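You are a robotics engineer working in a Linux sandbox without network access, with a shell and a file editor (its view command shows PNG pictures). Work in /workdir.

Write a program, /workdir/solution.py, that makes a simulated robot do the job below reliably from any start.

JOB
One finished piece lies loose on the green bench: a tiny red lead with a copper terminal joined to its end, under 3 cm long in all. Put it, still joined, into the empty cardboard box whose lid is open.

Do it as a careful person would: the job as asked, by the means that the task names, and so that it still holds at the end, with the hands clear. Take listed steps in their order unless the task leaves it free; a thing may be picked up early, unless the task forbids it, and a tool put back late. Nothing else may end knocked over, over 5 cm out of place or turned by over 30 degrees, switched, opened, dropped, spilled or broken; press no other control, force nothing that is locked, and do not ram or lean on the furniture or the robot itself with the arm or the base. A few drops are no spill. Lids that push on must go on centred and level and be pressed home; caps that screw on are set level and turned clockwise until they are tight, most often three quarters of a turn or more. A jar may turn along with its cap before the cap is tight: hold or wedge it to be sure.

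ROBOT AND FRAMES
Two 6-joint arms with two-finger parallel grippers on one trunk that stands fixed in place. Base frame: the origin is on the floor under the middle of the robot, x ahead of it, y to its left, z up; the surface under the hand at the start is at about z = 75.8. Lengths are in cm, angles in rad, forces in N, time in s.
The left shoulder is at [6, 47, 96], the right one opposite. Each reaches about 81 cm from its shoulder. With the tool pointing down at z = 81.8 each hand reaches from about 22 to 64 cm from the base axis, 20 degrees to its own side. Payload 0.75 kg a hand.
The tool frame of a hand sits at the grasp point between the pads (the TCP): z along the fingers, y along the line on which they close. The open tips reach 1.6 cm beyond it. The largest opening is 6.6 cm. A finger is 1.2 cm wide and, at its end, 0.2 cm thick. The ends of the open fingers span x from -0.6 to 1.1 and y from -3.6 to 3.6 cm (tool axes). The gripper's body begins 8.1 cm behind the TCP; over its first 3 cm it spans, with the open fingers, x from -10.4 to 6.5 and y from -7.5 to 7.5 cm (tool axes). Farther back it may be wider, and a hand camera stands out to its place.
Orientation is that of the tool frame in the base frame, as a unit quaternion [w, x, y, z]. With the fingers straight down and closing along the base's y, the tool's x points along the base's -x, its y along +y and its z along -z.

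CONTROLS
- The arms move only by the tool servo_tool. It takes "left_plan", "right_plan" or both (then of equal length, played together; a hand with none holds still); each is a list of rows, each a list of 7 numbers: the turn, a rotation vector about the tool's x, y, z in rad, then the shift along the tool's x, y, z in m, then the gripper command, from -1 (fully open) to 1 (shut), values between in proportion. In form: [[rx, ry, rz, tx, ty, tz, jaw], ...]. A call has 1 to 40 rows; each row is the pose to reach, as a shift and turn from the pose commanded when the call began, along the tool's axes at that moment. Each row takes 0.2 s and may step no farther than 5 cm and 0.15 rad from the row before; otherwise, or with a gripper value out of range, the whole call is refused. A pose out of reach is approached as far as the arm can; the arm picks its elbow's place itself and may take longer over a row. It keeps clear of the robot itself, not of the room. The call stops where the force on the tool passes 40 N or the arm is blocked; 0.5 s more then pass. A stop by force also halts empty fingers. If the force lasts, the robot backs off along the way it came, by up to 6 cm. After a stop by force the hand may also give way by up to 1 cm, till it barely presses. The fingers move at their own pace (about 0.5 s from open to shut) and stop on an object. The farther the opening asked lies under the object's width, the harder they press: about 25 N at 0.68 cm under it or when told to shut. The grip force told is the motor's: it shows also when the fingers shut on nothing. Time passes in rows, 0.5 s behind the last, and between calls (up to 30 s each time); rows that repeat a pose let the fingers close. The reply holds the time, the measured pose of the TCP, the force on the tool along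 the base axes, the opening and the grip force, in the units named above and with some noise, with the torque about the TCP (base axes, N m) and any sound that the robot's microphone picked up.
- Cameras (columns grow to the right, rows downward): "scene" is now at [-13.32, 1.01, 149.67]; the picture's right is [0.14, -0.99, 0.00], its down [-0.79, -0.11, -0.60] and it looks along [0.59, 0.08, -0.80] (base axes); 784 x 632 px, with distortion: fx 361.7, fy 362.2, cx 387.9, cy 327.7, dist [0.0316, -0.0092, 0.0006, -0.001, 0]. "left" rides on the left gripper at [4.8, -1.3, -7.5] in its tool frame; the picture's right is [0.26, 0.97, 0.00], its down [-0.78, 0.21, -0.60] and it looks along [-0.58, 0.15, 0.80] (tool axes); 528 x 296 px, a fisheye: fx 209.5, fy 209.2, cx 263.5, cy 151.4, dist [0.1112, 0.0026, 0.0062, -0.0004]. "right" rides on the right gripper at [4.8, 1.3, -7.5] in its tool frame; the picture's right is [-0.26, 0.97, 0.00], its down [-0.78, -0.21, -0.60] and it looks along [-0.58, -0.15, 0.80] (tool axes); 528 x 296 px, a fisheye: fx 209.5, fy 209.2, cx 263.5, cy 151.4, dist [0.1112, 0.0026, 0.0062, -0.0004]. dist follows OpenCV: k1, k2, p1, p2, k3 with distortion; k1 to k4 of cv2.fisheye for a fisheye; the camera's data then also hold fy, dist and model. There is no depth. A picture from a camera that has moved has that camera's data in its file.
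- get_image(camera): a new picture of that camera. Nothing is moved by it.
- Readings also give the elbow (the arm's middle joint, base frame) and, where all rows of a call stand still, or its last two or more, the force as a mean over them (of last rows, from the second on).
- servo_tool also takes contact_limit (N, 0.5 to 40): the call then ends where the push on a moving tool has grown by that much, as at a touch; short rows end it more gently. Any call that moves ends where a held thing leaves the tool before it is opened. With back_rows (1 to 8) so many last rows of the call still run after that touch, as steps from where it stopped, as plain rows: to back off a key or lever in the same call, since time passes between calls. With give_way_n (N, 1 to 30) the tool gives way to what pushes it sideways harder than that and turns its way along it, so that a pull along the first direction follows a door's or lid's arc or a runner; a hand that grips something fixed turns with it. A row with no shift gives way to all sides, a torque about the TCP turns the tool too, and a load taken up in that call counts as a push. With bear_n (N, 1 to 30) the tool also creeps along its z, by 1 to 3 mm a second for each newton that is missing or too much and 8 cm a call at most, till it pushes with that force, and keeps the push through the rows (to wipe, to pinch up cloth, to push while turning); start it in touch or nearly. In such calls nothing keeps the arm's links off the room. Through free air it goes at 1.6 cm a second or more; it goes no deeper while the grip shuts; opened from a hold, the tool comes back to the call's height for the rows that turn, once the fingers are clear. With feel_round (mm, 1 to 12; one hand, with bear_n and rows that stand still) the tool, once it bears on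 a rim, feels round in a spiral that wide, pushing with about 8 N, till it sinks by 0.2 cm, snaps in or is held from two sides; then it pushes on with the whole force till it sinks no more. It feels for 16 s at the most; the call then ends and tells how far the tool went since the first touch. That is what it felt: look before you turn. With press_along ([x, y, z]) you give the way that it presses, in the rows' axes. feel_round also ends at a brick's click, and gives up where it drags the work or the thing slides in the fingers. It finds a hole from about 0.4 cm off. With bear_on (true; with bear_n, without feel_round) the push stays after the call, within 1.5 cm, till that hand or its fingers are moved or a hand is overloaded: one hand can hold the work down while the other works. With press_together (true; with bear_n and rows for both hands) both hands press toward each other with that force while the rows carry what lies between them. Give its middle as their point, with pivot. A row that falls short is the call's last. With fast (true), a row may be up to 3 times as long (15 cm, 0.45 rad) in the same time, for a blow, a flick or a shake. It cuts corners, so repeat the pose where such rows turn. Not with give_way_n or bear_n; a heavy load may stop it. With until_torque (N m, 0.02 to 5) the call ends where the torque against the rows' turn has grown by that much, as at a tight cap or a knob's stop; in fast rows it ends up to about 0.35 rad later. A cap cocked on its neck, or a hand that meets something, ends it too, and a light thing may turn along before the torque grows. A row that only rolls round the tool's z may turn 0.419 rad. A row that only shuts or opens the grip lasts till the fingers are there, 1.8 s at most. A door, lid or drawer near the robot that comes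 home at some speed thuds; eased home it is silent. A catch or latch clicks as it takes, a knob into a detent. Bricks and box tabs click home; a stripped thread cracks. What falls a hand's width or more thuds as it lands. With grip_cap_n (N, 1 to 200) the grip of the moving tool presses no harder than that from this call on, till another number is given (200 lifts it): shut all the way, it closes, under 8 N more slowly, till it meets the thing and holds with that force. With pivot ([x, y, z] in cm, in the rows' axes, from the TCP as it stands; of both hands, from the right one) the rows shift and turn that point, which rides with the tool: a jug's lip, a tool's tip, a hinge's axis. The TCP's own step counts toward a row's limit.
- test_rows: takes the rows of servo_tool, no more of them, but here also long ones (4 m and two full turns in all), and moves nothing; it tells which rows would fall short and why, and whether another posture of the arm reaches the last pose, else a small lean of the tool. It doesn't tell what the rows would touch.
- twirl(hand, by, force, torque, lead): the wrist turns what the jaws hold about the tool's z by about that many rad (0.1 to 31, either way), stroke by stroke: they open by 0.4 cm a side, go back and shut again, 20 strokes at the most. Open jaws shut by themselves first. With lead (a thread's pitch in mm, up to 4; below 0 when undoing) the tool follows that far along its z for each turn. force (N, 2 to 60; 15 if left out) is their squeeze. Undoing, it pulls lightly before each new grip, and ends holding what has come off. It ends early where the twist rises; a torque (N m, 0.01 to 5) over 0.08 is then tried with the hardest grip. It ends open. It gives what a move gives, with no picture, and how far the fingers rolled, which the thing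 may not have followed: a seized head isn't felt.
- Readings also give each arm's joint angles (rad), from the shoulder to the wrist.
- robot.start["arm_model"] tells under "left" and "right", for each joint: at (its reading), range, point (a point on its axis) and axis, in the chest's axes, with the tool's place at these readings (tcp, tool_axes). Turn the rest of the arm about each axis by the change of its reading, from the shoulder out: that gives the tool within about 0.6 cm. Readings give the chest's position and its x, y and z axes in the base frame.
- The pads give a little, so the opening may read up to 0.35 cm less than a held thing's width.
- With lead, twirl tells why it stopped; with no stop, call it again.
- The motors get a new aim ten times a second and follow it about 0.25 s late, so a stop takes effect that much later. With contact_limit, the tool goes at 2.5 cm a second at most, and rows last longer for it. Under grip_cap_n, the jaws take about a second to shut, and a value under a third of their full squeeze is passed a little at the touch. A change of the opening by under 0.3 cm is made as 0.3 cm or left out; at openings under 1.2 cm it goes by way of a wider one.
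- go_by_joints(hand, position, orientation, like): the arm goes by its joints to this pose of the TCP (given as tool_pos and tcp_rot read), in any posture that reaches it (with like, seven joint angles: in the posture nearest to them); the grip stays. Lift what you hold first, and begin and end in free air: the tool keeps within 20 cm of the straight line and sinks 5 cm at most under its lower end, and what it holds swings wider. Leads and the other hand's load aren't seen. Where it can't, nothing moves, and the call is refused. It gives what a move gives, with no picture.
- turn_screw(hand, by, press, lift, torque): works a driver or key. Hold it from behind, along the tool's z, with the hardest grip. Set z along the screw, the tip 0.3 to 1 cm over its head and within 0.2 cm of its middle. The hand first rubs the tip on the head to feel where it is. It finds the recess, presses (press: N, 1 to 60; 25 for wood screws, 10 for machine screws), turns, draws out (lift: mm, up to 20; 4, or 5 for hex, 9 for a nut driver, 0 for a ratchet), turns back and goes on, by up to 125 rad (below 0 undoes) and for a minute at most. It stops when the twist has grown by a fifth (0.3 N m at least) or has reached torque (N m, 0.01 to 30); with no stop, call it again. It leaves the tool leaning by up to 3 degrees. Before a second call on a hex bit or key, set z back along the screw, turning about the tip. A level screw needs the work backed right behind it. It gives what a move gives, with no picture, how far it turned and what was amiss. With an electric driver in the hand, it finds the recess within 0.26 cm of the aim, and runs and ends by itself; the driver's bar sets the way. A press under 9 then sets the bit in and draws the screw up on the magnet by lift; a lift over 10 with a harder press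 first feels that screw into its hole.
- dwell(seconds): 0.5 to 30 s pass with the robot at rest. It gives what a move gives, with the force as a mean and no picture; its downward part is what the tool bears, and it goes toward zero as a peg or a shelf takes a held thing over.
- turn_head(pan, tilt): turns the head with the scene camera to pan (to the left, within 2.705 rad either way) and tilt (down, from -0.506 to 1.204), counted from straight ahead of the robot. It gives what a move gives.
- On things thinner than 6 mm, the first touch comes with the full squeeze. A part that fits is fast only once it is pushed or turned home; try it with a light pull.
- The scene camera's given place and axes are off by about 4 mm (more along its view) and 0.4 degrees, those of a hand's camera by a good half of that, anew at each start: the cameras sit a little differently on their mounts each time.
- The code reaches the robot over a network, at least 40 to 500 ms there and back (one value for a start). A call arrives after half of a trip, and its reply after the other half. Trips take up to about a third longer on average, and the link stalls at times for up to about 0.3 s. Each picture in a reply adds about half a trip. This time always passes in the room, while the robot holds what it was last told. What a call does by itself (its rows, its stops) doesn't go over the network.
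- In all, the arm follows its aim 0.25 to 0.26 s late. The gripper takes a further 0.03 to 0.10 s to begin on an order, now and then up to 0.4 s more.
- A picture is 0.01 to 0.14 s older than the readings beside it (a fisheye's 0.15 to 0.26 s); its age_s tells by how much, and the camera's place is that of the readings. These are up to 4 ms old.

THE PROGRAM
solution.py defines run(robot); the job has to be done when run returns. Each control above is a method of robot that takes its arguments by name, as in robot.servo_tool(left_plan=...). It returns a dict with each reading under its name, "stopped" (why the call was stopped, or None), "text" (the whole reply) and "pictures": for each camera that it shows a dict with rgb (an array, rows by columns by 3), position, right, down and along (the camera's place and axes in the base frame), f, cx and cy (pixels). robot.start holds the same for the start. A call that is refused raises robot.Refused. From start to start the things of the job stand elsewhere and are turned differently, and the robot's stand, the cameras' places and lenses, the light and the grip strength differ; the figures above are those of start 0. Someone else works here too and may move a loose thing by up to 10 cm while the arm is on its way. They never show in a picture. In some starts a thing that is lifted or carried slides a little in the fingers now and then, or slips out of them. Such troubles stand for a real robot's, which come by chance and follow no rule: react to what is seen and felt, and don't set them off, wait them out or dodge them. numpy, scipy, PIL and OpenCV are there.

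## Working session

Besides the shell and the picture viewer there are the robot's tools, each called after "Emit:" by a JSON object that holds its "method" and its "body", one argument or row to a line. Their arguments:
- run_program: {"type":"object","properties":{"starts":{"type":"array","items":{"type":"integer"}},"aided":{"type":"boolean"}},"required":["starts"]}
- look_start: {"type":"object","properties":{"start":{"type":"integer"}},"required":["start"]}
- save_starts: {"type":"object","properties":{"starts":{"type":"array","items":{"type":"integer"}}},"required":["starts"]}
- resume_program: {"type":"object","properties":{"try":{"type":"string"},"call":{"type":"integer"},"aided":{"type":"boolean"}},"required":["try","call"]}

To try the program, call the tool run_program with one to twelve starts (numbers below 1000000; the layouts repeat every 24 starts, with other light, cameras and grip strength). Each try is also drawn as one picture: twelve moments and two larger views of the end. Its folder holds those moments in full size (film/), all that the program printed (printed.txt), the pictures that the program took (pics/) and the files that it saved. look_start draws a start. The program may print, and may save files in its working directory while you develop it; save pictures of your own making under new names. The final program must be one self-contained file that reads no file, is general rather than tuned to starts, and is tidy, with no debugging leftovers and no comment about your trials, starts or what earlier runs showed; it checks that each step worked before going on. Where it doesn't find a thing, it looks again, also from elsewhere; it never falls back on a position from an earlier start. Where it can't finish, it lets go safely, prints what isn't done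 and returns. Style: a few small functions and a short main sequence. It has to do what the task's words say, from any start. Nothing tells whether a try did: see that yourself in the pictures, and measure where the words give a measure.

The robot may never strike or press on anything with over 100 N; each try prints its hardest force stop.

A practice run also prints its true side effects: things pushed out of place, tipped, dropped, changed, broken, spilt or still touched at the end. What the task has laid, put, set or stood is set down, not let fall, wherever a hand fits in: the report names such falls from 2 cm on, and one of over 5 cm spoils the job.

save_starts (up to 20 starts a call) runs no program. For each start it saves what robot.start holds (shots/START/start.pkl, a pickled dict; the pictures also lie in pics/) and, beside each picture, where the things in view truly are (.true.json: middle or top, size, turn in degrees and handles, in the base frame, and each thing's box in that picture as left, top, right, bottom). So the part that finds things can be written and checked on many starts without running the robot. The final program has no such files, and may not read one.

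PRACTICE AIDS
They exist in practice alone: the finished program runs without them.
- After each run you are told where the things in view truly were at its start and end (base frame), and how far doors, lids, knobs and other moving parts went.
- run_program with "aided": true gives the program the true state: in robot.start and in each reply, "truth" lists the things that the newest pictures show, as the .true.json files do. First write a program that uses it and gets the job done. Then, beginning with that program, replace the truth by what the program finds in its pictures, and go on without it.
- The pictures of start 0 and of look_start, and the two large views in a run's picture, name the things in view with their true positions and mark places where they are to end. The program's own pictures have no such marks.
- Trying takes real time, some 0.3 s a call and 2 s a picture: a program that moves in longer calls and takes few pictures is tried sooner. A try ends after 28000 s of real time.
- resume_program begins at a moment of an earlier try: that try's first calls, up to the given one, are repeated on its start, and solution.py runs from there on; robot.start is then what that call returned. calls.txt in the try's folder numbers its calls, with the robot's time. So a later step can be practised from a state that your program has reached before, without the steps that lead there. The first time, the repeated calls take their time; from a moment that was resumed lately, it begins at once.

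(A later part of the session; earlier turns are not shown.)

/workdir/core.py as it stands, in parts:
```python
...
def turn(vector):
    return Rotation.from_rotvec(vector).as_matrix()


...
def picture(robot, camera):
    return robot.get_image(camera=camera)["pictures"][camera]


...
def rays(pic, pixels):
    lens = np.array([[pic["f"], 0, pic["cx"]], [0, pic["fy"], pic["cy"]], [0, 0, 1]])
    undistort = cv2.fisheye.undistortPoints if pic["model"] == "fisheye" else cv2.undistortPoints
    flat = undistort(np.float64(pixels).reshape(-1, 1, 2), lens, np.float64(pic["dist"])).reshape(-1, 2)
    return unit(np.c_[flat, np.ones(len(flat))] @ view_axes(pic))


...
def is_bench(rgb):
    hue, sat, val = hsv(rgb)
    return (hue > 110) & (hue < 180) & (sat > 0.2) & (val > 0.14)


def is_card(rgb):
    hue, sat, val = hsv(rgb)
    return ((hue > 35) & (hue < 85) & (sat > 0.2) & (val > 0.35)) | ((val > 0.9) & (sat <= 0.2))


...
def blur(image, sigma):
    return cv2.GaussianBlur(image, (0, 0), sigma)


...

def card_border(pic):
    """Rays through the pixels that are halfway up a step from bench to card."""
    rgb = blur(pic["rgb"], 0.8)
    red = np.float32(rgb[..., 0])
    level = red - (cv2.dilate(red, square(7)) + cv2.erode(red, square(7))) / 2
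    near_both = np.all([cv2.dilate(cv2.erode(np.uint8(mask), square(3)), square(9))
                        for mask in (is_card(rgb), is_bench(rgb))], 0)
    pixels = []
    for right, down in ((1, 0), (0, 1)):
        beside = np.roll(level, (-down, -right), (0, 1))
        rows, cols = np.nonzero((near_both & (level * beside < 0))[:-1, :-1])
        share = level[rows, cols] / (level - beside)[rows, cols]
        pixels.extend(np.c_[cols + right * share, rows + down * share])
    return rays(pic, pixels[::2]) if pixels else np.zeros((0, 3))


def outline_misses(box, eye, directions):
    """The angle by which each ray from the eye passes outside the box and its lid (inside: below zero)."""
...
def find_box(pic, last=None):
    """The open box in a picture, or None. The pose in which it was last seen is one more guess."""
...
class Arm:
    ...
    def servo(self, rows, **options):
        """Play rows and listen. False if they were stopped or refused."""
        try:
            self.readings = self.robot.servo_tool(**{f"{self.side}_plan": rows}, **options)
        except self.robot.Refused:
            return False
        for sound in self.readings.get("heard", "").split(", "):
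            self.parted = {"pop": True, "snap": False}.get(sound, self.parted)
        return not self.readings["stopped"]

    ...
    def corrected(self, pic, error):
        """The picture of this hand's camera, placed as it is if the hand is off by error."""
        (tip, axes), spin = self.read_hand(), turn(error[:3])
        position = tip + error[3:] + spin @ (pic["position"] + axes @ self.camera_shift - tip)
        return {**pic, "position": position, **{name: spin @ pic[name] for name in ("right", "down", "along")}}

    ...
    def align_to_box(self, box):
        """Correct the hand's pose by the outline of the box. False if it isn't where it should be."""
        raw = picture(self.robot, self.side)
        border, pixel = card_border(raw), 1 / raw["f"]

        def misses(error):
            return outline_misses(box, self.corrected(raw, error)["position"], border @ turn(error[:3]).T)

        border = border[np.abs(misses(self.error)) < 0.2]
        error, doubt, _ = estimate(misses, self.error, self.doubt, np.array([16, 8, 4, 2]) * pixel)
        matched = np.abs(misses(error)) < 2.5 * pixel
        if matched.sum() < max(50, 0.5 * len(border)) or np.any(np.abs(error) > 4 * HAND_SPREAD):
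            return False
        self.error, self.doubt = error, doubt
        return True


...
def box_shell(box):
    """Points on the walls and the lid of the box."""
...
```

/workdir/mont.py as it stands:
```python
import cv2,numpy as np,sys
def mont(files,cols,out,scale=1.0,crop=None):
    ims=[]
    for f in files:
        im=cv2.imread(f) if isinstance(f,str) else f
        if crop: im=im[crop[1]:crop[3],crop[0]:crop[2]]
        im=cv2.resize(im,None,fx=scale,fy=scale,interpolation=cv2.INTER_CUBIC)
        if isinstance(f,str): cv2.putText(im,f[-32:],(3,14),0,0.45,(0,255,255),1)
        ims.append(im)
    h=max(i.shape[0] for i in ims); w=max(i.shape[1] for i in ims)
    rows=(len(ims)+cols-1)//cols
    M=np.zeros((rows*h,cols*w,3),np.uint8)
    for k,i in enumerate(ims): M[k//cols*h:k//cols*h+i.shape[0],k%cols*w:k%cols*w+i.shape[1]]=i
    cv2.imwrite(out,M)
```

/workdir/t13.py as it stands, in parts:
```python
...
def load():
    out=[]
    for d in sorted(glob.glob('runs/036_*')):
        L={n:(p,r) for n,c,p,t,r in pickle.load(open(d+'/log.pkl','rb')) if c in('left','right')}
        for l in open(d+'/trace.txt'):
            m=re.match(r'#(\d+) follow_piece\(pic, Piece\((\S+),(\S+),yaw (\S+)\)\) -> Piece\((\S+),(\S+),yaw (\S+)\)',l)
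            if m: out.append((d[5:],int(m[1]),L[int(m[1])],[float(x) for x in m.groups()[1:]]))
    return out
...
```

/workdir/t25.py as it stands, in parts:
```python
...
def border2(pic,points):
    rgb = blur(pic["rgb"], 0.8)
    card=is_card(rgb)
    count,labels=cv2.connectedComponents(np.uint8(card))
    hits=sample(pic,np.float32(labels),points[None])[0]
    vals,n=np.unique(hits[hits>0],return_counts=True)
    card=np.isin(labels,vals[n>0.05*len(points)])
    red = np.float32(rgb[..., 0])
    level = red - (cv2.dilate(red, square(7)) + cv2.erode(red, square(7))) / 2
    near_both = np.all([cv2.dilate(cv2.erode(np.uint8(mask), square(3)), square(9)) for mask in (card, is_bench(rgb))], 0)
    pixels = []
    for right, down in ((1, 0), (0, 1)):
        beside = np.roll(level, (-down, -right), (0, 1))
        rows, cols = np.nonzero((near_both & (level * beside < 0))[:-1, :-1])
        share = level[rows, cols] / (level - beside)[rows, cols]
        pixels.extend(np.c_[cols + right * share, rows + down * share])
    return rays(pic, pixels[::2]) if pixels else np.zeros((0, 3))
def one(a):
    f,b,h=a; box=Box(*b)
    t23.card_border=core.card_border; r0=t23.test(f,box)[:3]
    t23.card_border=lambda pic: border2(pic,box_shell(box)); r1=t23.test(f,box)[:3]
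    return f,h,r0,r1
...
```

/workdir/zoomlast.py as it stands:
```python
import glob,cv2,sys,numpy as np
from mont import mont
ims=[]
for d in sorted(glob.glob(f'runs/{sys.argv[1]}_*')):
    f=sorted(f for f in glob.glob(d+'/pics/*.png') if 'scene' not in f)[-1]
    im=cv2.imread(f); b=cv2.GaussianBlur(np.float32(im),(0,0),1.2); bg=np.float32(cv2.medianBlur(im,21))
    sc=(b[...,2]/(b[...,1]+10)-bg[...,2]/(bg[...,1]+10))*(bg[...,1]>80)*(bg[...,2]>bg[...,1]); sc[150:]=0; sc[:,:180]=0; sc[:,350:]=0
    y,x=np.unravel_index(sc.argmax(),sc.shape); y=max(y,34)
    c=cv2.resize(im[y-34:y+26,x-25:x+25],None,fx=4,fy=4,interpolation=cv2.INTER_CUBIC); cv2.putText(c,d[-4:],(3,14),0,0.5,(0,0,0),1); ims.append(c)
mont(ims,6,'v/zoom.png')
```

View /workdir/v/a.png

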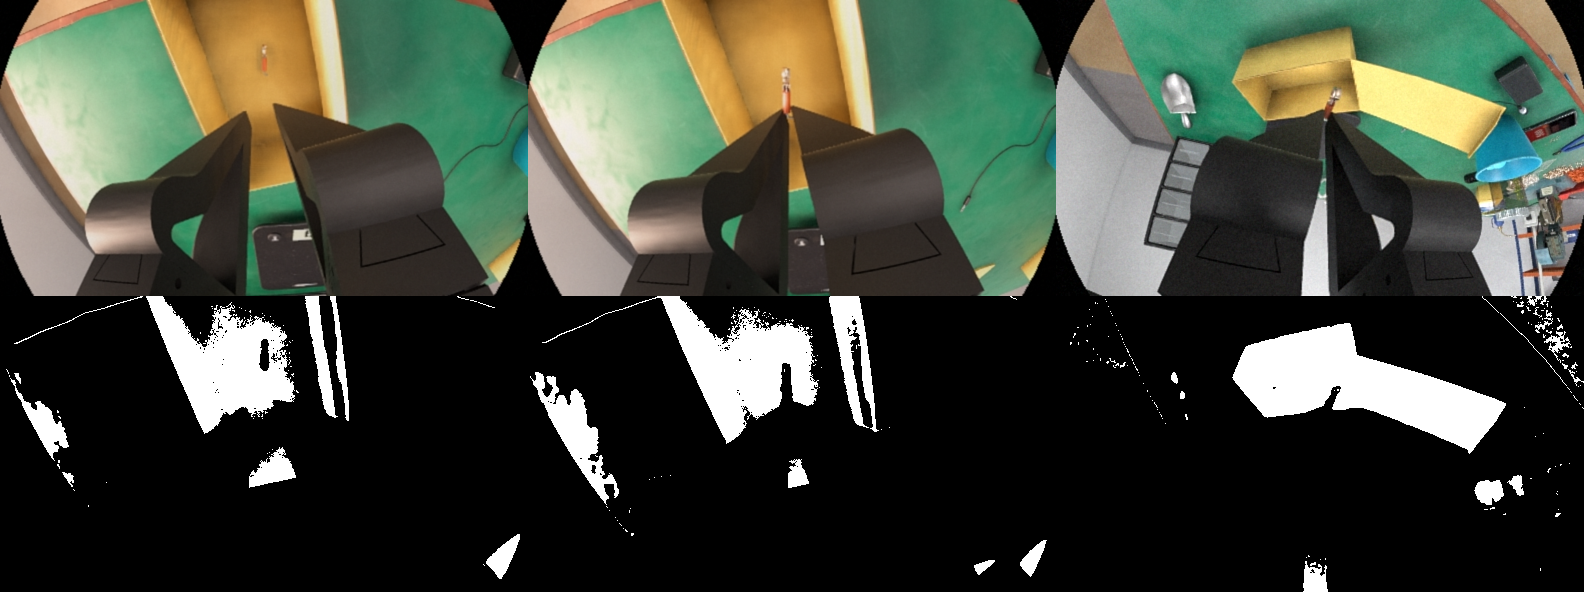

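```bash
cd /workdir && python - <<'E'
s=open('core.py').read()
def rep(a,b):
    global s
    assert s.count(a)==1,a
    s=s.replace(a,b)
rep('''def card_border(pic):
    """Rays through the pixels that are halfway up a step from bench to card."""
    rgb = blur(pic["rgb"], 0.8)
    red = np.float32(rgb[..., 0])
''','''def own_card(pic, card, box):
    """Those patches of a mask of card that lie about where the box should show, without the cartons around it."""
    count, labels = cv2.connectedComponents(np.uint8(card))
    rows, cols = np.indices(card.shape)[:, ::3, ::3].reshape(2, -1)
    misses = outline_misses(box, pic["position"], rays(pic, np.c_[cols, rows]))
    return card & (np.bincount(labels[rows, cols], misses - 0.04, count) < 0)[labels]


def card_border(pic, box=None):
    """Rays through the pixels that are halfway up a step from bench to card: any card, or that of this box."""
    rgb = blur(pic["rgb"], 0.8)
    red, card = np.float32(rgb[..., 0]), own_card(pic, is_card(rgb), box) if box else is_card(rgb)
''')
rep("for mask in (is_card(rgb), is_bench(rgb))], 0)","for mask in (card, is_bench(rgb))], 0)")
rep('''        border, pixel = card_border(raw), 1 / raw["f"]

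        def misses(error):
            return outline_misses(box, self.corrected''','''        border, pixel = card_border(self.corrected(raw, self.error), box) @ turn(self.error[:3]), 1 / raw["f"]

        def misses(error):
            return outline_misses(box, self.corrected''')
open('core.py','w').write(s)
s=open('t25.py').read()
s=s.replace("border2(pic,box_shell(box))","core.card_border(pic,box)")
open('t25.py','w').write(s)
E
OMP_NUM_THREADS=1 OPENBLAS_NUM_THREADS=1 timeout 570 python t25.py
```

```text
ratio pct [0.14 0.52 0.68 0.75 0.83 0.9 ] n [ 53.  142.3 160.  260. ]
ratio pct [0.13 0.76 0.81 0.88 0.93 0.97] n [ 44.  141.3 159.  259. ]
020_start0/pics/029_left.png 18 289 525 [-0.06 -0.01  0.04  0.88 -1.31 -0.31] | 353 356 [ 0.08 -0.06  0.04  1.1   1.08 -0.2 ]
020_start16/pics/035_left.png 17 400 503 [ 0.01 -0.02 -0.01  0.9   0.56 -0.65] | 402 403 [ 0.02 -0.03 -0.02  0.7   0.69 -0.18]
027_start116/pics/047_left.png 18 53 371 [-0.04  0.04 -0.04  0.   -0.84 -0.2 ] | 44 329 [ 0.03 -0.04 -0.05  0.57 -0.38  0.15]
036_start0/pics/040_left.png 18 287 546 [-0.04 -0.01  0.04  0.89 -0.9  -0.25] | 358 360 [ 0.08 -0.07  0.04  1.03  1.04 -0.16]
037_start177/pics/090_left.png 17 401 500 [ 0.01 -0.05  0.01  0.76  0.68 -0.61] | 397 415 [ 0.02 -0.01  0.03  1.19  0.62 -0.47]
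044_start1008/pics/039_left.png 18 287 556 [-0.04  0.01  0.05  0.15 -1.58  0.23] | 350 380 [ 0.06 -0.05  0.04  0.05  0.22  0.3 ]
044_start1008/pics/044_left.png 17 299 451 [-0.09 -0.02  0.05  0.33  1.68 -0.88] | 272 290 [ 0.05 -0.06  0.05 -0.04  0.34  0.31]
044_start1008/pics/147_left.png 18 302 603 [-0.04  0.01  0.05  0.15 -1.75  0.24] | 386 402 [ 0.05 -0.05  0.05  0.11  0.22  0.33]
044_start1008/pics/151_left.png 17 271 478 [-0.07 -0.03  0.05  0.26  1.53 -0.67] | 297 305 [ 0.05 -0.06  0.05 -0.01  0.15  0.31]
044_start1008/pics/261_left.png 18 286 561 [-0.04  0.    0.05  0.09 -1.77  0.32] | 354 374 [ 0.06 -0.05  0.05  0.09  0.13  0.34]
044_start1012/pics/042_right.png 9 199 278 [-0.02 -0.03  0.05  0.08  0.4  -0.28] | 211 214 [-0.01 -0.02  0.05  0.22 -0.01 -0.69]
```

```bash
cd /workdir && cp core.py solution.py && awk 'length>120' core.py; awk '{$3=""; printf "%s; ", $0}' runs/044_start1014/calls.txt | sed 's/servo_tool/s/g; s/get_image/g/g' | fold -w 220; echo; cat runs/044_start1014/printed.txt; ls runs/044_start1014/pics/*.png | xargs -n1 basename | tr '\n' ' '
```

```text
1 2.2  s; 2 4.3  s; 3 5.4  turn_head; 4 5.4  g; 5 10.8  s; 6 10.9  g; 7 11.5  g; 8 13.1  s; 9 13.2  g; 10 13.8  g; 11 15.3  s; 12 15.3  g; 13 15.9  g; 14 17.4  s; 15 17.4  g; 16 17.5  g; 17 18.5  s; 18 18.5  g; 19 21.4  
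s; 20 21.4  g; 21 23.0  s; 22 25.8  s; 23 28.5  s; 24 28.6  g; 25 29.6  s; 26 30.5  s; 27 31.9  s; 28 32.8  s; 29 32.9  g; 30 33.0  g; 31 34.0  s; 32 34.9  s; 33 35.9  s; 34 37.0  s; 35 37.0  g; 36 39.8  s; 37 39.9  g; 3
8 41.9  s; 39 43.6  s; 40 46.4  s; 41 46.4  g; 42 47.6  s; 43 48.8  s; 44 49.7  s; 45 50.5  s; 46 54.0  s; 47 54.1  g; 48 57.1  s; 49 57.1  g; 50 58.5  s; 51 59.5  s; 52 59.5  g; 53 60.8  s; 54 60.8  g; 55 62.0  s; 56 62
.9  s; 57 64.5  s; 58 65.6  s; 59 66.4  s; 60 67.3  s; 61 68.1  s; 62 70.2  s; 63 70.2  g; 64 71.0  s; 65 73.0  s; 66 76.0  s; 
The piece lies in the box.
000_left.png 000_right.png 000_scene.png 005_scene.png 008_scene.png 009_right.png 011_scene.png 012_right.png 014_scene.png 015_right.png 017_right.png 018_right.png 020_right.png 023_right.png 028_right.png 033_right.png 034_right.png 040_right.png 043_right.png 048_right.png 055_scene.png 057_right.png 061_right.png 063_right.png 073_right.png 
```

View /workdir/runs/044_start1014/film.png

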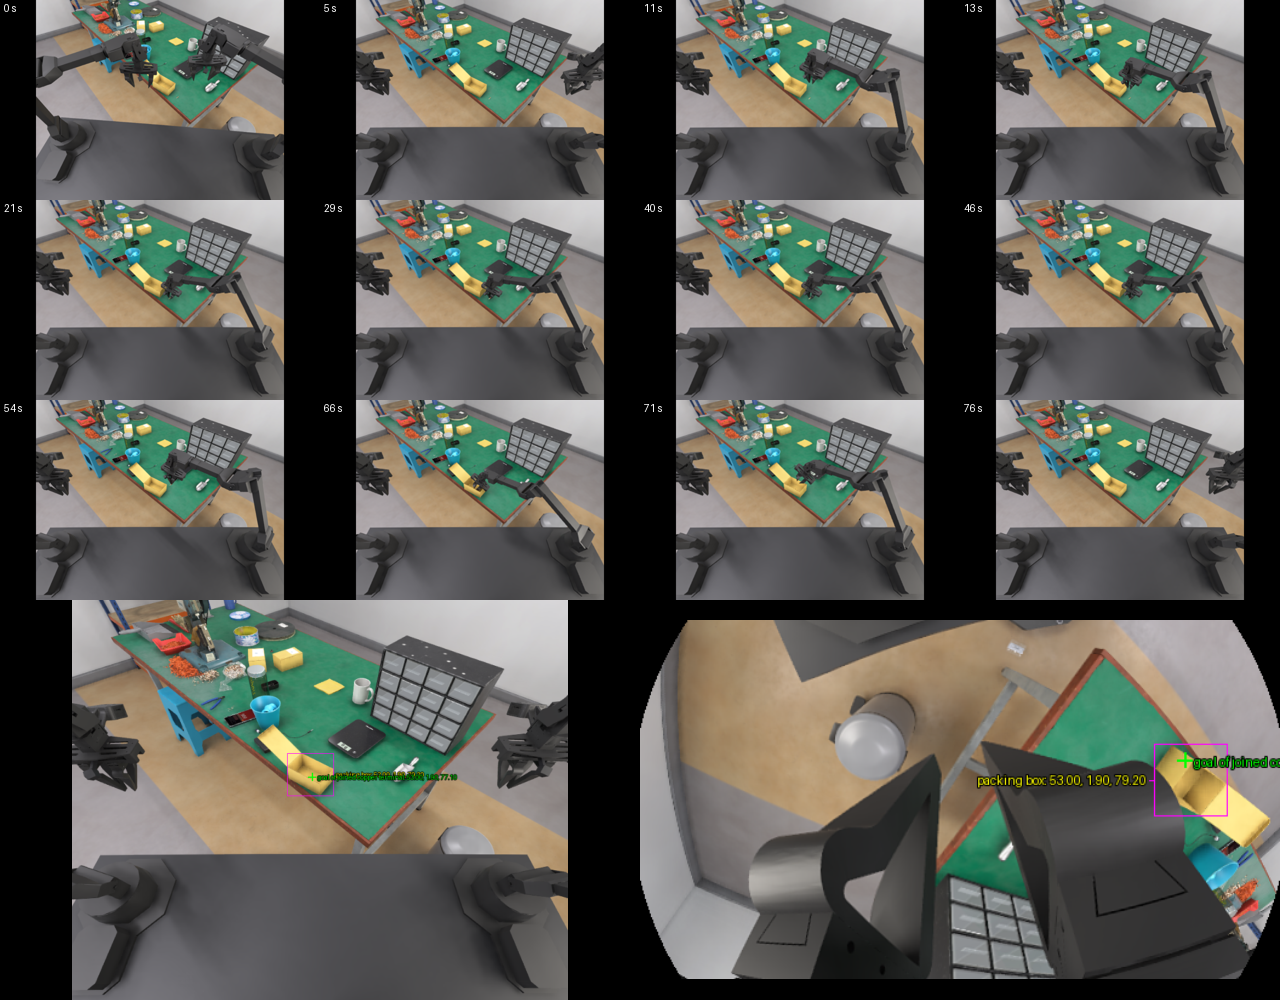

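Emit:
{"method": "run_program", "body": {
  "starts": [1020,1021,1022,1023,1024,1025,1026,1027,1028,1029,1030,1031]
}}

```text
start 1020: the program ran to its end; ended at 67 s after 47 calls; force stops 0; side effects: none; picture: runs/045_start1020/film.png
truly, at the start (base frame, cm): packing box middle [32.3, -4.8, 79.2], turned 102.0 degrees; packing box lid middle [18.3, -7.7, 86.4], turned to 150.0 degrees (shut 0.0, open 150.0); parts scale tare button middle [53.4, -4.5, 77.9], slid to -0.0 (shut 0.0, open 0.2); power bank middle [30.5, 27.0, 77.1], turned -98.0 degrees; earphone cord middle [41.1, 26.2, 76.1]; earphone jack middle [51.6, 20.0, 76.3], turned -90.0 degrees; parts scale middle [62.0, 1.0, 76.9], turned -90.0 degrees; used blue glove middle [41.7, 37.0, 81.3]
truly, at the end (base frame, cm): packing box middle [32.3, -4.8, 79.2], turned 102.0 degrees; tea bottle cap middle [48.3, 50.7, 93.3], turned -162.0 degrees; used blue glove middle [41.7, 37.0, 81.3]; teal scrap pail middle [41.4, 37.4, 81.3], turned -90.0 degrees; earphone middle [34.3, 36.2, 76.7], turned -85.0 degrees; power bank middle [30.5, 27.0, 77.1], turned -98.0 degrees; phone middle [35.6, 49.8, 76.4], turned -102.0 degrees; tea bottle middle [48.3, 50.7, 85.0], turned -162.0 degrees; earphone cord middle [41.1, 26.2, 76.1]; packing box lid middle [18.3, -7.7, 86.4], turned to 150.0 degrees (shut 0.0, open 150.0); nipper handle middle [32.9, 68.3, 76.5], turned to -0.0 degrees (shut 0.0, open 13.0)
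truly, parts that move: packing box lid turns from 0 (shut) to 150 (open) degrees: 150 at the start, 150 to 150 on the way, 150 at the end; parts scale tare button slides from 0 (shut) to 2 (open) mm: -0 at the start, -0 to -0 on the way, -0 at the end; nipper handle turns from 0 (shut) to 13 (open) degrees: -0 at the start, -0 to -0 on the way, -0 at the end
The piece lies in the box.

start 1021: the program ran to its end; ended at 55 s after 48 calls; force stops 0; side effects: none; picture: runs/045_start1021/film.png
truly, at the start (base frame, cm): joined copper terminal middle [32.0, -15.0, 76.3], turned 0.0 degrees; packing box middle [36.6, -2.8, 79.2], turned 94.0 degrees; packing box lid middle [22.3, -3.7, 86.4], turned to 150.0 degrees (shut 0.0, open 150.0); parts scale tare button middle [53.4, -4.5, 77.9], slid to -0.0 (shut 0.0, open 0.2); power bank middle [30.5, 27.0, 77.1], turned -98.0 degrees; earphone cord middle [41.1, 26.2, 76.1]; earphone jack middle [51.6, 20.0, 76.3], turned -90.0 degrees; joined red lead middle [33.1, -14.9, 76.2], turned 0.0 degrees; used blue glove middle [41.7, 37.0, 81.3]; parts scale middle [62.0, 1.0, 76.9], turned -90.0 degrees; teal scrap pail middle [41.4, 37.4, 81.3], turned -90.0 degrees; earphone middle [34.3, 36.2, 76.7], turned -85.0 degrees; parts scoop middle [61.0, -25.0, 77.6], turned 0.0 degrees
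truly, at the end (base frame, cm): joined copper terminal middle [35.7, -1.7, 76.7], turned -92.0 degrees; packing box middle [36.6, -2.8, 79.2], turned 94.0 degrees; tea bottle cap middle [48.3, 50.7, 93.3], turned -162.0 degrees; used blue glove middle [41.7, 37.0, 81.3]; teal scrap pail middle [41.4, 37.4, 81.3], turned -90.0 degrees; earphone middle [34.3, 36.2, 76.7], turned -85.0 degrees; power bank middle [30.5, 27.0, 77.1], turned -98.0 degrees; phone middle [35.6, 49.8, 76.4], turned -102.0 degrees; tea bottle middle [48.3, 50.7, 85.0], turned -162.0 degrees; earphone cord middle [41.1, 26.2, 76.1]; nipper handle middle [32.9, 68.3, 76.5], turned to -0.0 degrees (shut 0.0, open 13.0); packing box lid middle [22.3, -3.7, 86.4], turned to 150.0 degrees (shut 0.0, open 150.0); blue wire nippers middle [33.4, 72.0, 76.5], turned -90.0 degrees
truly, parts that move: packing box lid turns from 0 (shut) to 150 (open) degrees: 150 at the start, 150 to 150 on the way, 150 at the end; parts scale tare button slides from 0 (shut) to 2 (open) mm: -0 at the start, -0 to -0 on the way, -0 at the end; nipper handle turns from 0 (shut) to 13 (open) degrees: -0 at the start, -0 to -0 on the way, -0 at the end
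The piece lies in the box.

start 1022: the program ran to its end; ended at 72 s after 63 calls; force stops 0; side effects: none; picture: runs/045_start1022/film.png
truly, at the start (base frame, cm): packing box middle [46.7, 12.2, 79.2], turned -13.0 degrees; packing box lid middle [49.9, 26.1, 86.4], turned to 150.0 degrees (shut 0.0, open 150.0); power bank middle [35.5, 37.0, 77.1], turned -98.0 degrees; earphone cord middle [46.1, 36.2, 76.1]; parts scale tare button middle [58.4, 5.5, 77.9], slid to -0.0 (shut 0.0, open 0.2); used blue glove middle [46.7, 47.0, 81.3]; teal scrap pail middle [46.4, 47.4, 81.3], turned -90.0 degrees; earphone middle [39.3, 46.2, 76.7], turned -85.0 degrees; parts scoop middle [66.0, -15.0, 77.6], turned 0.0 degrees
truly, at the end (base frame, cm): joined copper terminal middle [45.3, 12.9, 76.7], turned -13.0 degrees; packing box middle [46.7, 12.2, 79.2], turned -13.0 degrees; power bank middle [35.5, 37.0, 77.1], turned -98.0 degrees; earphone middle [39.3, 46.2, 76.7], turned -85.0 degrees; used blue glove middle [46.7, 47.0, 81.3]; teal scrap pail middle [46.4, 47.4, 81.3], turned -90.0 degrees; packing box lid middle [49.9, 26.1, 86.4], turned to 150.0 degrees (shut 0.0, open 150.0); tea bottle cap middle [53.3, 60.7, 93.3], turned -162.0 degrees; earphone cord middle [46.1, 36.2, 76.1]; phone middle [40.6, 59.8, 76.4], turned -102.0 degrees; tea bottle middle [53.3, 60.7, 85.0], turned -162.0 degrees
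truly, parts that move: packing box lid turns from 0 (shut) to 150 (open) degrees: 150 at the start, 150 to 150 on the way, 150 at the end; parts scale tare button slides from 0 (shut) to 2 (open) mm: -0 at the start, -0 to -0 on the way, -0 at the end
The piece lies in the box.

start 1023: the program ran to its end; ended at 99 s after 65 calls; force stops 0; side effects: none; picture: runs/045_start1023/film.png
truly, at the start (base frame, cm): packing box middle [39.2, 2.5, 79.2], turned -133.0 degrees; packing box lid middle [49.6, -7.3, 86.4], turned to 150.0 degrees (shut 0.0, open 150.0); joined red lead middle [33.1, -9.9, 76.2], turned 0.0 degrees; parts scoop middle [61.0, -20.0, 77.6], turned 0.0 degrees; power bank middle [30.5, 32.0, 77.1], turned -98.0 degrees; parts scale tare button middle [53.4, 0.5, 77.9], slid to -0.0 (shut 0.0, open 0.2); earphone cord middle [41.1, 31.2, 76.1]; earphone jack middle [51.6, 25.0, 76.3], turned -90.0 degrees; used blue glove middle [41.7, 42.0, 81.3]; teal scrap pail middle [41.4, 42.4, 81.3], turned -90.0 degrees; earphone middle [34.3, 41.2, 76.7], turned -85.0 degrees
truly, at the end (base frame, cm): packing box middle [39.1, 2.4, 79.2], turned -133.0 degrees; used blue glove middle [41.7, 42.0, 81.3]; tea bottle cap middle [48.3, 55.7, 93.3], turned -162.0 degrees; teal scrap pail middle [41.4, 42.4, 81.3], turned -90.0 degrees; power bank middle [30.5, 32.0, 77.1], turned -98.0 degrees; earphone middle [34.3, 41.2, 76.7], turned -85.0 degrees; phone middle [35.6, 54.8, 76.4], turned -102.0 degrees; tea bottle middle [48.3, 55.7, 85.0], turned -162.0 degrees; earphone cord middle [41.1, 31.2, 76.1]; earphone jack middle [51.6, 25.0, 76.3], turned -90.0 degrees
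truly, parts that move: packing box lid turns from 0 (shut) to 150 (open) degrees: 150 at the start, 150 to 150 on the way, 150 at the end; parts scale tare button slides from 0 (shut) to 2 (open) mm: -0 at the start, -0 to -0 on the way, -0 at the end
The piece lies in the box.

start 1024: the program ran to its end; ended at 73 s after 64 calls; force stops 0; side effects: none; picture: runs/045_start1024/film.png
truly, at the start (base frame, cm): joined copper terminal middle [27.0, -5.0, 76.3], turned 0.0 degrees; packing box middle [33.3, 6.6, 79.2], turned -23.0 degrees; packing box lid middle [38.9, 19.7, 86.4], turned to 150.0 degrees (shut 0.0, open 150.0); joined red lead middle [28.1, -4.9, 76.2], turned 0.0 degrees; parts scale tare button middle [48.4, 5.5, 77.9], slid to -0.0 (shut 0.0, open 0.2); parts scoop middle [56.0, -15.0, 77.6], turned 0.0 degrees; earphone cord middle [36.1, 36.2, 76.1]; power bank middle [25.5, 37.0, 77.1], turned -98.0 degrees; parts scale middle [57.0, 11.0, 76.9], turned -90.0 degrees; used blue glove middle [36.7, 47.0, 81.3]; teal scrap pail middle [36.4, 47.4, 81.3], turned -90.0 degrees; earphone middle [29.3, 46.2, 76.7], turned -85.0 degrees
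truly, at the end (base frame, cm): joined copper terminal middle [31.5, 6.4, 76.7], turned -24.0 degrees; packing box middle [33.3, 6.6, 79.2], turned -23.0 degrees; used blue glove middle [36.7, 47.0, 81.3]; teal scrap pail middle [36.4, 47.4, 81.3], turned -90.0 degrees; tea bottle cap middle [43.3, 60.7, 93.3], turned -162.0 degrees; power bank middle [25.5, 37.0, 77.1], turned -98.0 degrees; earphone middle [29.3, 46.2, 76.7], turned -85.0 degrees; packing box lid middle [38.9, 19.7, 86.4], turned to 150.0 degrees (shut 0.0, open 150.0); earphone cord middle [36.1, 36.2, 76.1]; tea bottle middle [43.3, 60.7, 85.0], turned -162.0 degrees; phone middle [30.6, 59.8, 76.4], turned -102.0 degrees
truly, parts that move: packing box lid turns from 0 (shut) to 150 (open) degrees: 150 at the start, 150 to 150 on the way, 150 at the end; parts scale tare button slides from 0 (shut) to 2 (open) mm: -0 at the start, -0 to -0 on the way, -0 at the end
The piece lies in the box.

start 1025: the program ran to its end; ended at 104 s after 93 calls; force stops 0; side effects: none; picture: runs/045_start1025/film.png
truly, at the start (base frame, cm): packing box middle [36.6, 3.2, 79.2], turned -1.0 degrees; packing box lid middle [36.9, 17.5, 86.4], turned to 150.0 degrees (shut 0.0, open 150.0); power bank middle [35.5, 27.0, 77.1], turned -98.0 degrees; earphone cord middle [46.1, 26.2, 76.1]; parts scale tare button middle [58.4, -4.5, 77.9], slid to -0.0 (shut 0.0, open 0.2); earphone jack middle [56.6, 20.0, 76.3], turned -90.0 degrees; used blue glove middle [46.7, 37.0, 81.3]; earphone middle [39.3, 36.2, 76.7], turned -85.0 degrees; teal scrap pail middle [46.4, 37.4, 81.3], turned -90.0 degrees; parts scoop middle [66.0, -25.0, 77.6], turned 0.0 degrees; parts scale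 middle [67.0, 1.0, 76.9], turned -90.0 degrees
truly, at the end (base frame, cm): packing box middle [36.6, 3.2, 79.2], turned -1.0 degrees; packing box lid middle [36.9, 17.5, 86.4], turned to 150.0 degrees (shut 0.0, open 150.0); tea bottle cap middle [53.3, 50.7, 93.3], turned -162.0 degrees; earphone middle [39.3, 36.2, 76.7], turned -85.0 degrees; used blue glove middle [46.7, 37.0, 81.3]; power bank middle [35.5, 27.0, 77.1], turned -98.0 degrees; teal scrap pail middle [46.4, 37.4, 81.3], turned -90.0 degrees; phone middle [40.6, 49.8, 76.4], turned -102.0 degrees; tea bottle middle [53.3, 50.7, 85.0], turned -162.0 degrees; earphone cord middle [46.1, 26.2, 76.1]; nipper handle middle [37.9, 68.3, 76.5], turned to -0.0 degrees (shut 0.0, open 13.0)
truly, parts that move: packing box lid turns from 0 (shut) to 150 (open) degrees: 150 at the start, 150 to 150 on the way, 150 at the end; parts scale tare button slides from 0 (shut) to 2 (open) mm: -0 at the start, -0 to -0 on the way, -0 at the end; nipper handle turns from 0 (shut) to 13 (open) degrees: -0 at the start, -0 to -0 on the way, -0 at the end
The piece lies in the box.

start 1026: the program ran to its end; ended at 63 s after 47 calls; force stops 0; side effects: none; picture: runs/045_start1026/film.png
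truly, at the start (base frame, cm): packing box middle [40.9, 4.8, 79.2], turned -100.0 degrees; packing box lid middle [55.0, 2.3, 86.4], turned to 150.0 degrees (shut 0.0, open 150.0); power bank middle [30.5, 32.0, 77.1], turned -98.0 degrees; earphone cord middle [41.1, 31.2, 76.1]
truly, at the end (base frame, cm): packing box middle [40.9, 4.8, 79.2], turned -100.0 degrees; used blue glove middle [41.7, 42.0, 81.3]; tea bottle cap middle [48.3, 55.7, 93.3], turned -162.0 degrees; power bank middle [30.5, 32.0, 77.1], turned -98.0 degrees; teal scrap pail middle [41.4, 42.4, 81.3], turned -90.0 degrees; earphone middle [34.3, 41.2, 76.7], turned -85.0 degrees; phone middle [35.6, 54.8, 76.4], turned -102.0 degrees; earphone cord middle [41.1, 31.2, 76.1]; tea bottle middle [48.3, 55.7, 85.0], turned -162.0 degrees; earphone jack middle [51.6, 25.0, 76.3], turned -90.0 degrees
truly, parts that move: packing box lid turns from 0 (shut) to 150 (open) degrees: 150 at the start, 150 to 150 on the way, 150 at the end
The piece lies in the box.

start 1027: the program ran to its end; ended at 102 s after 79 calls; force stops 0; side effects: none; picture: runs/045_start1027/film.png
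truly, at the start (base frame, cm): packing box middle [45.9, 9.8, 79.2], turned -133.0 degrees; packing box lid middle [56.4, 0.1, 86.4], turned to 150.0 degrees (shut 0.0, open 150.0); power bank middle [35.5, 37.0, 77.1], turned -98.0 degrees; earphone cord middle [46.1, 36.2, 76.1]; used blue glove middle [46.7, 47.0, 81.3]; earphone jack middle [56.6, 30.0, 76.3], turned -90.0 degrees; teal scrap pail middle [46.4, 47.4, 81.3], turned -90.0 degrees; parts scoop middle [66.0, -15.0, 77.6], turned 0.0 degrees; earphone middle [39.3, 46.2, 76.7], turned -85.0 degrees
truly, at the end (base frame, cm): joined copper terminal middle [44.1, 8.9, 76.7], turned 40.0 degrees; packing box middle [45.9, 9.8, 79.2], turned -133.0 degrees; power bank middle [35.5, 37.0, 77.1], turned -98.0 degrees; earphone middle [39.3, 46.2, 76.7], turned -85.0 degrees; used blue glove middle [46.7, 47.0, 81.3]; teal scrap pail middle [46.4, 47.4, 81.3], turned -90.0 degrees; tea bottle cap middle [53.3, 60.7, 93.3], turned -162.0 degrees; earphone cord middle [46.1, 36.2, 76.1]; phone middle [40.6, 59.8, 76.4], turned -102.0 degrees; tea bottle middle [53.3, 60.7, 85.0], turned -162.0 degrees
truly, parts that move: packing box lid turns from 0 (shut) to 150 (open) degrees: 150 at the start, 150 to 150 on the way, 150 at the end
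The piece lies in the box.

start 1028: the program ran to its end; ended at 111 s after 91 calls; force stops 0; side effects: none; picture: runs/045_start1028/film.png
truly, at the start (base frame, cm): packing box middle [54.2, 3.3, 79.2], turned -36.0 degrees; parts scoop middle [57.3, -29.0, 77.6], turned -45.0 degrees; parts scale tare button middle [66.4, -9.1, 77.9], slid to -0.0 (shut 0.0, open 0.2); packing box lid middle [62.5, 14.8, 86.4], turned to 150.0 degrees (shut 0.0, open 150.0)
truly, at the end (base frame, cm): joined copper terminal middle [59.4, 9.5, 76.7], turned -125.0 degrees; packing box middle [58.6, 12.1, 79.2], turned -41.0 degrees
truly, parts that move: parts scale tare button slides from 0 (shut) to 2 (open) mm: -0 at the start, -0 to -0 on the way, -0 at the end; packing box lid turns from 0 (shut) to 150 (open) degrees: 150 at the start, 150 to 150 on the way, 150 at the end
The piece lies in the box.

start 1029: the program ran to its end; ended at 68 s after 47 calls; force stops 0; side effects: none; picture: runs/045_start1029/film.png
truly, at the start (base frame, cm): joined copper terminal middle [27.0, -15.0, 76.3], turned 0.0 degrees; packing box middle [31.9, 1.1, 79.2], turned 80.0 degrees; packing box lid middle [17.8, 3.5, 86.4], turned to 150.0 degrees (shut 0.0, open 150.0); parts scale tare button middle [48.4, -4.5, 77.9], slid to -0.0 (shut 0.0, open 0.2); earphone jack middle [46.6, 20.0, 76.3], turned -90.0 degrees; joined red lead middle [28.1, -14.9, 76.2], turned 0.0 degrees; parts scale middle [57.0, 1.0, 76.9], turned -90.0 degrees; earphone cord middle [36.1, 26.2, 76.1]; power bank middle [25.5, 27.0, 77.1], turned -98.0 degrees; used blue glove middle [36.7, 37.0, 81.3]; teal scrap pail middle [36.4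, 37.4, 81.3], turned -90.0 degrees; earphone middle [29.3, 36.2, 76.7], turned -85.0 degrees; parts scoop middle [56.0, -25.0, 77.6], turned 0.0 degrees
truly, at the end (base frame, cm): joined copper terminal middle [32.6, -0.5, 76.7], turned 80.0 degrees; packing box middle [31.9, 1.1, 79.2], turned 80.0 degrees; tea bottle cap middle [43.3, 50.7, 93.3], turned -162.0 degrees; used blue glove middle [36.7, 37.0, 81.3]; teal scrap pail middle [36.4, 37.4, 81.3], turned -90.0 degrees; earphone middle [29.3, 36.2, 76.7], turned -85.0 degrees; tea bottle middle [43.3, 50.7, 85.0], turned -162.0 degrees; power bank middle [25.5, 27.0, 77.1], turned -98.0 degrees; phone middle [30.6, 49.8, 76.4], turned -102.0 degrees; earphone cord middle [36.1, 26.2, 76.1]; nipper handle middle [27.9, 68.3, 76.5], turned to -0.0 degrees (shut 0.0, open 13.0); packing box lid middle [17.8, 3.5, 86.4], turned to 150.0 degrees (shut 0.0, open 150.0); earphone jack middle [46.6, 20.0, 76.3], turned -90.0 degrees
truly, parts that move: packing box lid turns from 0 (shut) to 150 (open) degrees: 150 at the start, 150 to 150 on the way, 150 at the end; parts scale tare button slides from 0 (shut) to 2 (open) mm: -0 at the start, -0 to -0 on the way, -0 at the end; nipper handle turns from 0 (shut) to 13 (open) degrees: -0 at the start, -0 to -0 on the way, -0 at the end
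The piece lies in the box.

start 1030: the program ran to its end; ended at 94 s after 78 calls; force stops 0; side effects: none; picture: runs/045_start1030/film.png
truly, at the start (base frame, cm): packing box middle [35.5, 3.6, 79.2], turned 4.0 degrees; packing box lid middle [34.4, 17.8, 86.4], turned to 150.0 degrees (shut 0.0, open 150.0); power bank middle [35.5, 32.0, 77.1], turned -98.0 degrees; parts scale tare button middle [58.4, 0.5, 77.9], slid to -0.0 (shut 0.0, open 0.2); earphone cord middle [46.1, 31.2, 76.1]
truly, at the end (base frame, cm): packing box middle [35.5, 3.6, 79.2], turned 4.0 degrees; packing box lid middle [34.4, 17.8, 86.4], turned to 150.0 degrees (shut 0.0, open 150.0); power bank middle [35.5, 32.0, 77.1], turned -98.0 degrees; earphone middle [39.3, 41.2, 76.7], turned -85.0 degrees; used blue glove middle [46.7, 42.0, 81.3]; teal scrap pail middle [46.4, 42.4, 81.3], turned -90.0 degrees; tea bottle cap middle [53.3, 55.7, 93.3], turned -162.0 degrees; phone middle [40.6, 54.8, 76.4], turned -102.0 degrees; earphone cord middle [46.1, 31.2, 76.1]; tea bottle middle [53.3, 55.7, 85.0], turned -162.0 degrees
truly, parts that move: packing box lid turns from 0 (shut) to 150 (open) degrees: 150 at the start, 150 to 150 on the way, 150 at the end; parts scale tare button slides from 0 (shut) to 2 (open) mm: -0 at the start, -0 to -0 on the way, -0 at the end
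The piece lies in the box.

start 1031: the program ran to its end; ended at 61 s after 48 calls; force stops 0; side effects: none; picture: runs/045_start1031/film.png
truly, at the start (base frame, cm): joined copper terminal middle [32.0, -5.0, 76.3], turned 0.0 degrees; packing box middle [40.2, 10.3, 79.2], turned -161.0 degrees; packing box lid middle [44.8, -3.2, 86.4], turned to 150.0 degrees (shut 0.0, open 150.0); joined red lead middle [33.1, -4.9, 76.2], turned 0.0 degrees; parts scale tare button middle [53.4, 5.5, 77.9], slid to -0.0 (shut 0.0, open 0.2); power bank middle [30.5, 37.0, 77.1], turned -98.0 degrees; earphone cord middle [41.1, 36.2, 76.1]; earphone jack middle [51.6, 30.0, 76.3], turned -90.0 degrees; parts scoop middle [61.0, -15.0, 77.6], turned 0.0 degrees; parts scale middle [62.0, 11.0, 76.9], turned -90.0 degrees; used blue glove middle [41.7, 47.0, 81.3]; teal scrap pail middle [41.4, 47.4, 81.3], turned -90.0 degrees; earphone middle [34.3, 46.2, 76.7], turned -85.0 degrees
truly, at the end (base frame, cm): packing box middle [40.2, 10.3, 79.2], turned -161.0 degrees; power bank middle [30.5, 37.0, 77.1], turned -98.0 degrees; used blue glove middle [41.7, 47.0, 81.3]; teal scrap pail middle [41.4, 47.4, 81.3], turned -90.0 degrees; earphone middle [34.3, 46.2, 76.7], turned -85.0 degrees; tea bottle cap middle [48.3, 60.7, 93.3], turned -162.0 degrees; earphone cord middle [41.1, 36.2, 76.1]; phone middle [35.6, 59.8, 76.4], turned -102.0 degrees; tea bottle middle [48.3, 60.7, 85.0], turned -162.0 degrees; earphone jack middle [51.6, 30.0, 76.3], turned -90.0 degrees
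truly, parts that move: packing box lid turns from 0 (shut) to 150 (open) degrees: 150 at the start, 150 to 150 on the way, 150 at the end; parts scale tare button slides from 0 (shut) to 2 (open) mm: -0 at the start, -0 to -0 on the way, -0 at the end
The piece lies in the box.
```

```bash
cd /workdir && python zoomlast.py 045 && python - <<'E'
import glob,geo,numpy as np,cv2
from core import *
from mont import mont
d='runs/045_start1028/pics/'; box=None; ims=[]
for f in sorted(glob.glob(d+'*scene.png'))[1:]:
    box=find_box(geo.load(f),box) or box; print(f[-13:],np.round(box,2)); ims.append(f)
fs=[sorted(f for f in glob.glob(f'runs/045_start{s}/pics/*.png') if 'scene' not in f)[-1] for s in range(1020,1032)]
mont(fs,4,'v/last.png',0.6)
mont(ims[:8],4,'v/a.png',1.0,(200,130,560,400))
E
head -24 runs/045_start1028/calls.txt | awk '{$3=""; printf "%s; ", $0}'
```

```text
005_scene.png [53.77  3.65  5.67]
008_scene.png [53.64  3.7   5.66]
011_scene.png [53.68  3.7   5.66]
014_scene.png [56.3   8.73  5.62]
020_scene.png [58.14 12.5   5.58]
023_scene.png [58.21 12.52  5.58]
026_scene.png [58.27 12.56  5.58]
029_scene.png [58.2  12.52  5.57]
086_scene.png [58.24 12.56  5.58]
1 2.2  servo_tool; 2 4.4  servo_tool; 3 5.7  turn_head; 4 5.7  get_image; 5 10.9  servo_tool; 6 11.0  get_image; 7 11.4  get_image; 8 13.0  servo_tool; 9 13.1  get_image; 10 13.5  get_image; 11 14.9  servo_tool; 12 15.0  get_image; 13 16.4  servo_tool; 14 18.8  servo_tool; 15 22.0  servo_tool; 16 23.1  turn_head; 17 23.2  get_image; 18 28.6  servo_tool; 19 28.7  get_image; 20 29.2  get_image; 21 30.9  servo_tool; 22 31.0  get_image; 23 31.4  get_image; 24 32.8  servo_tool; 
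```

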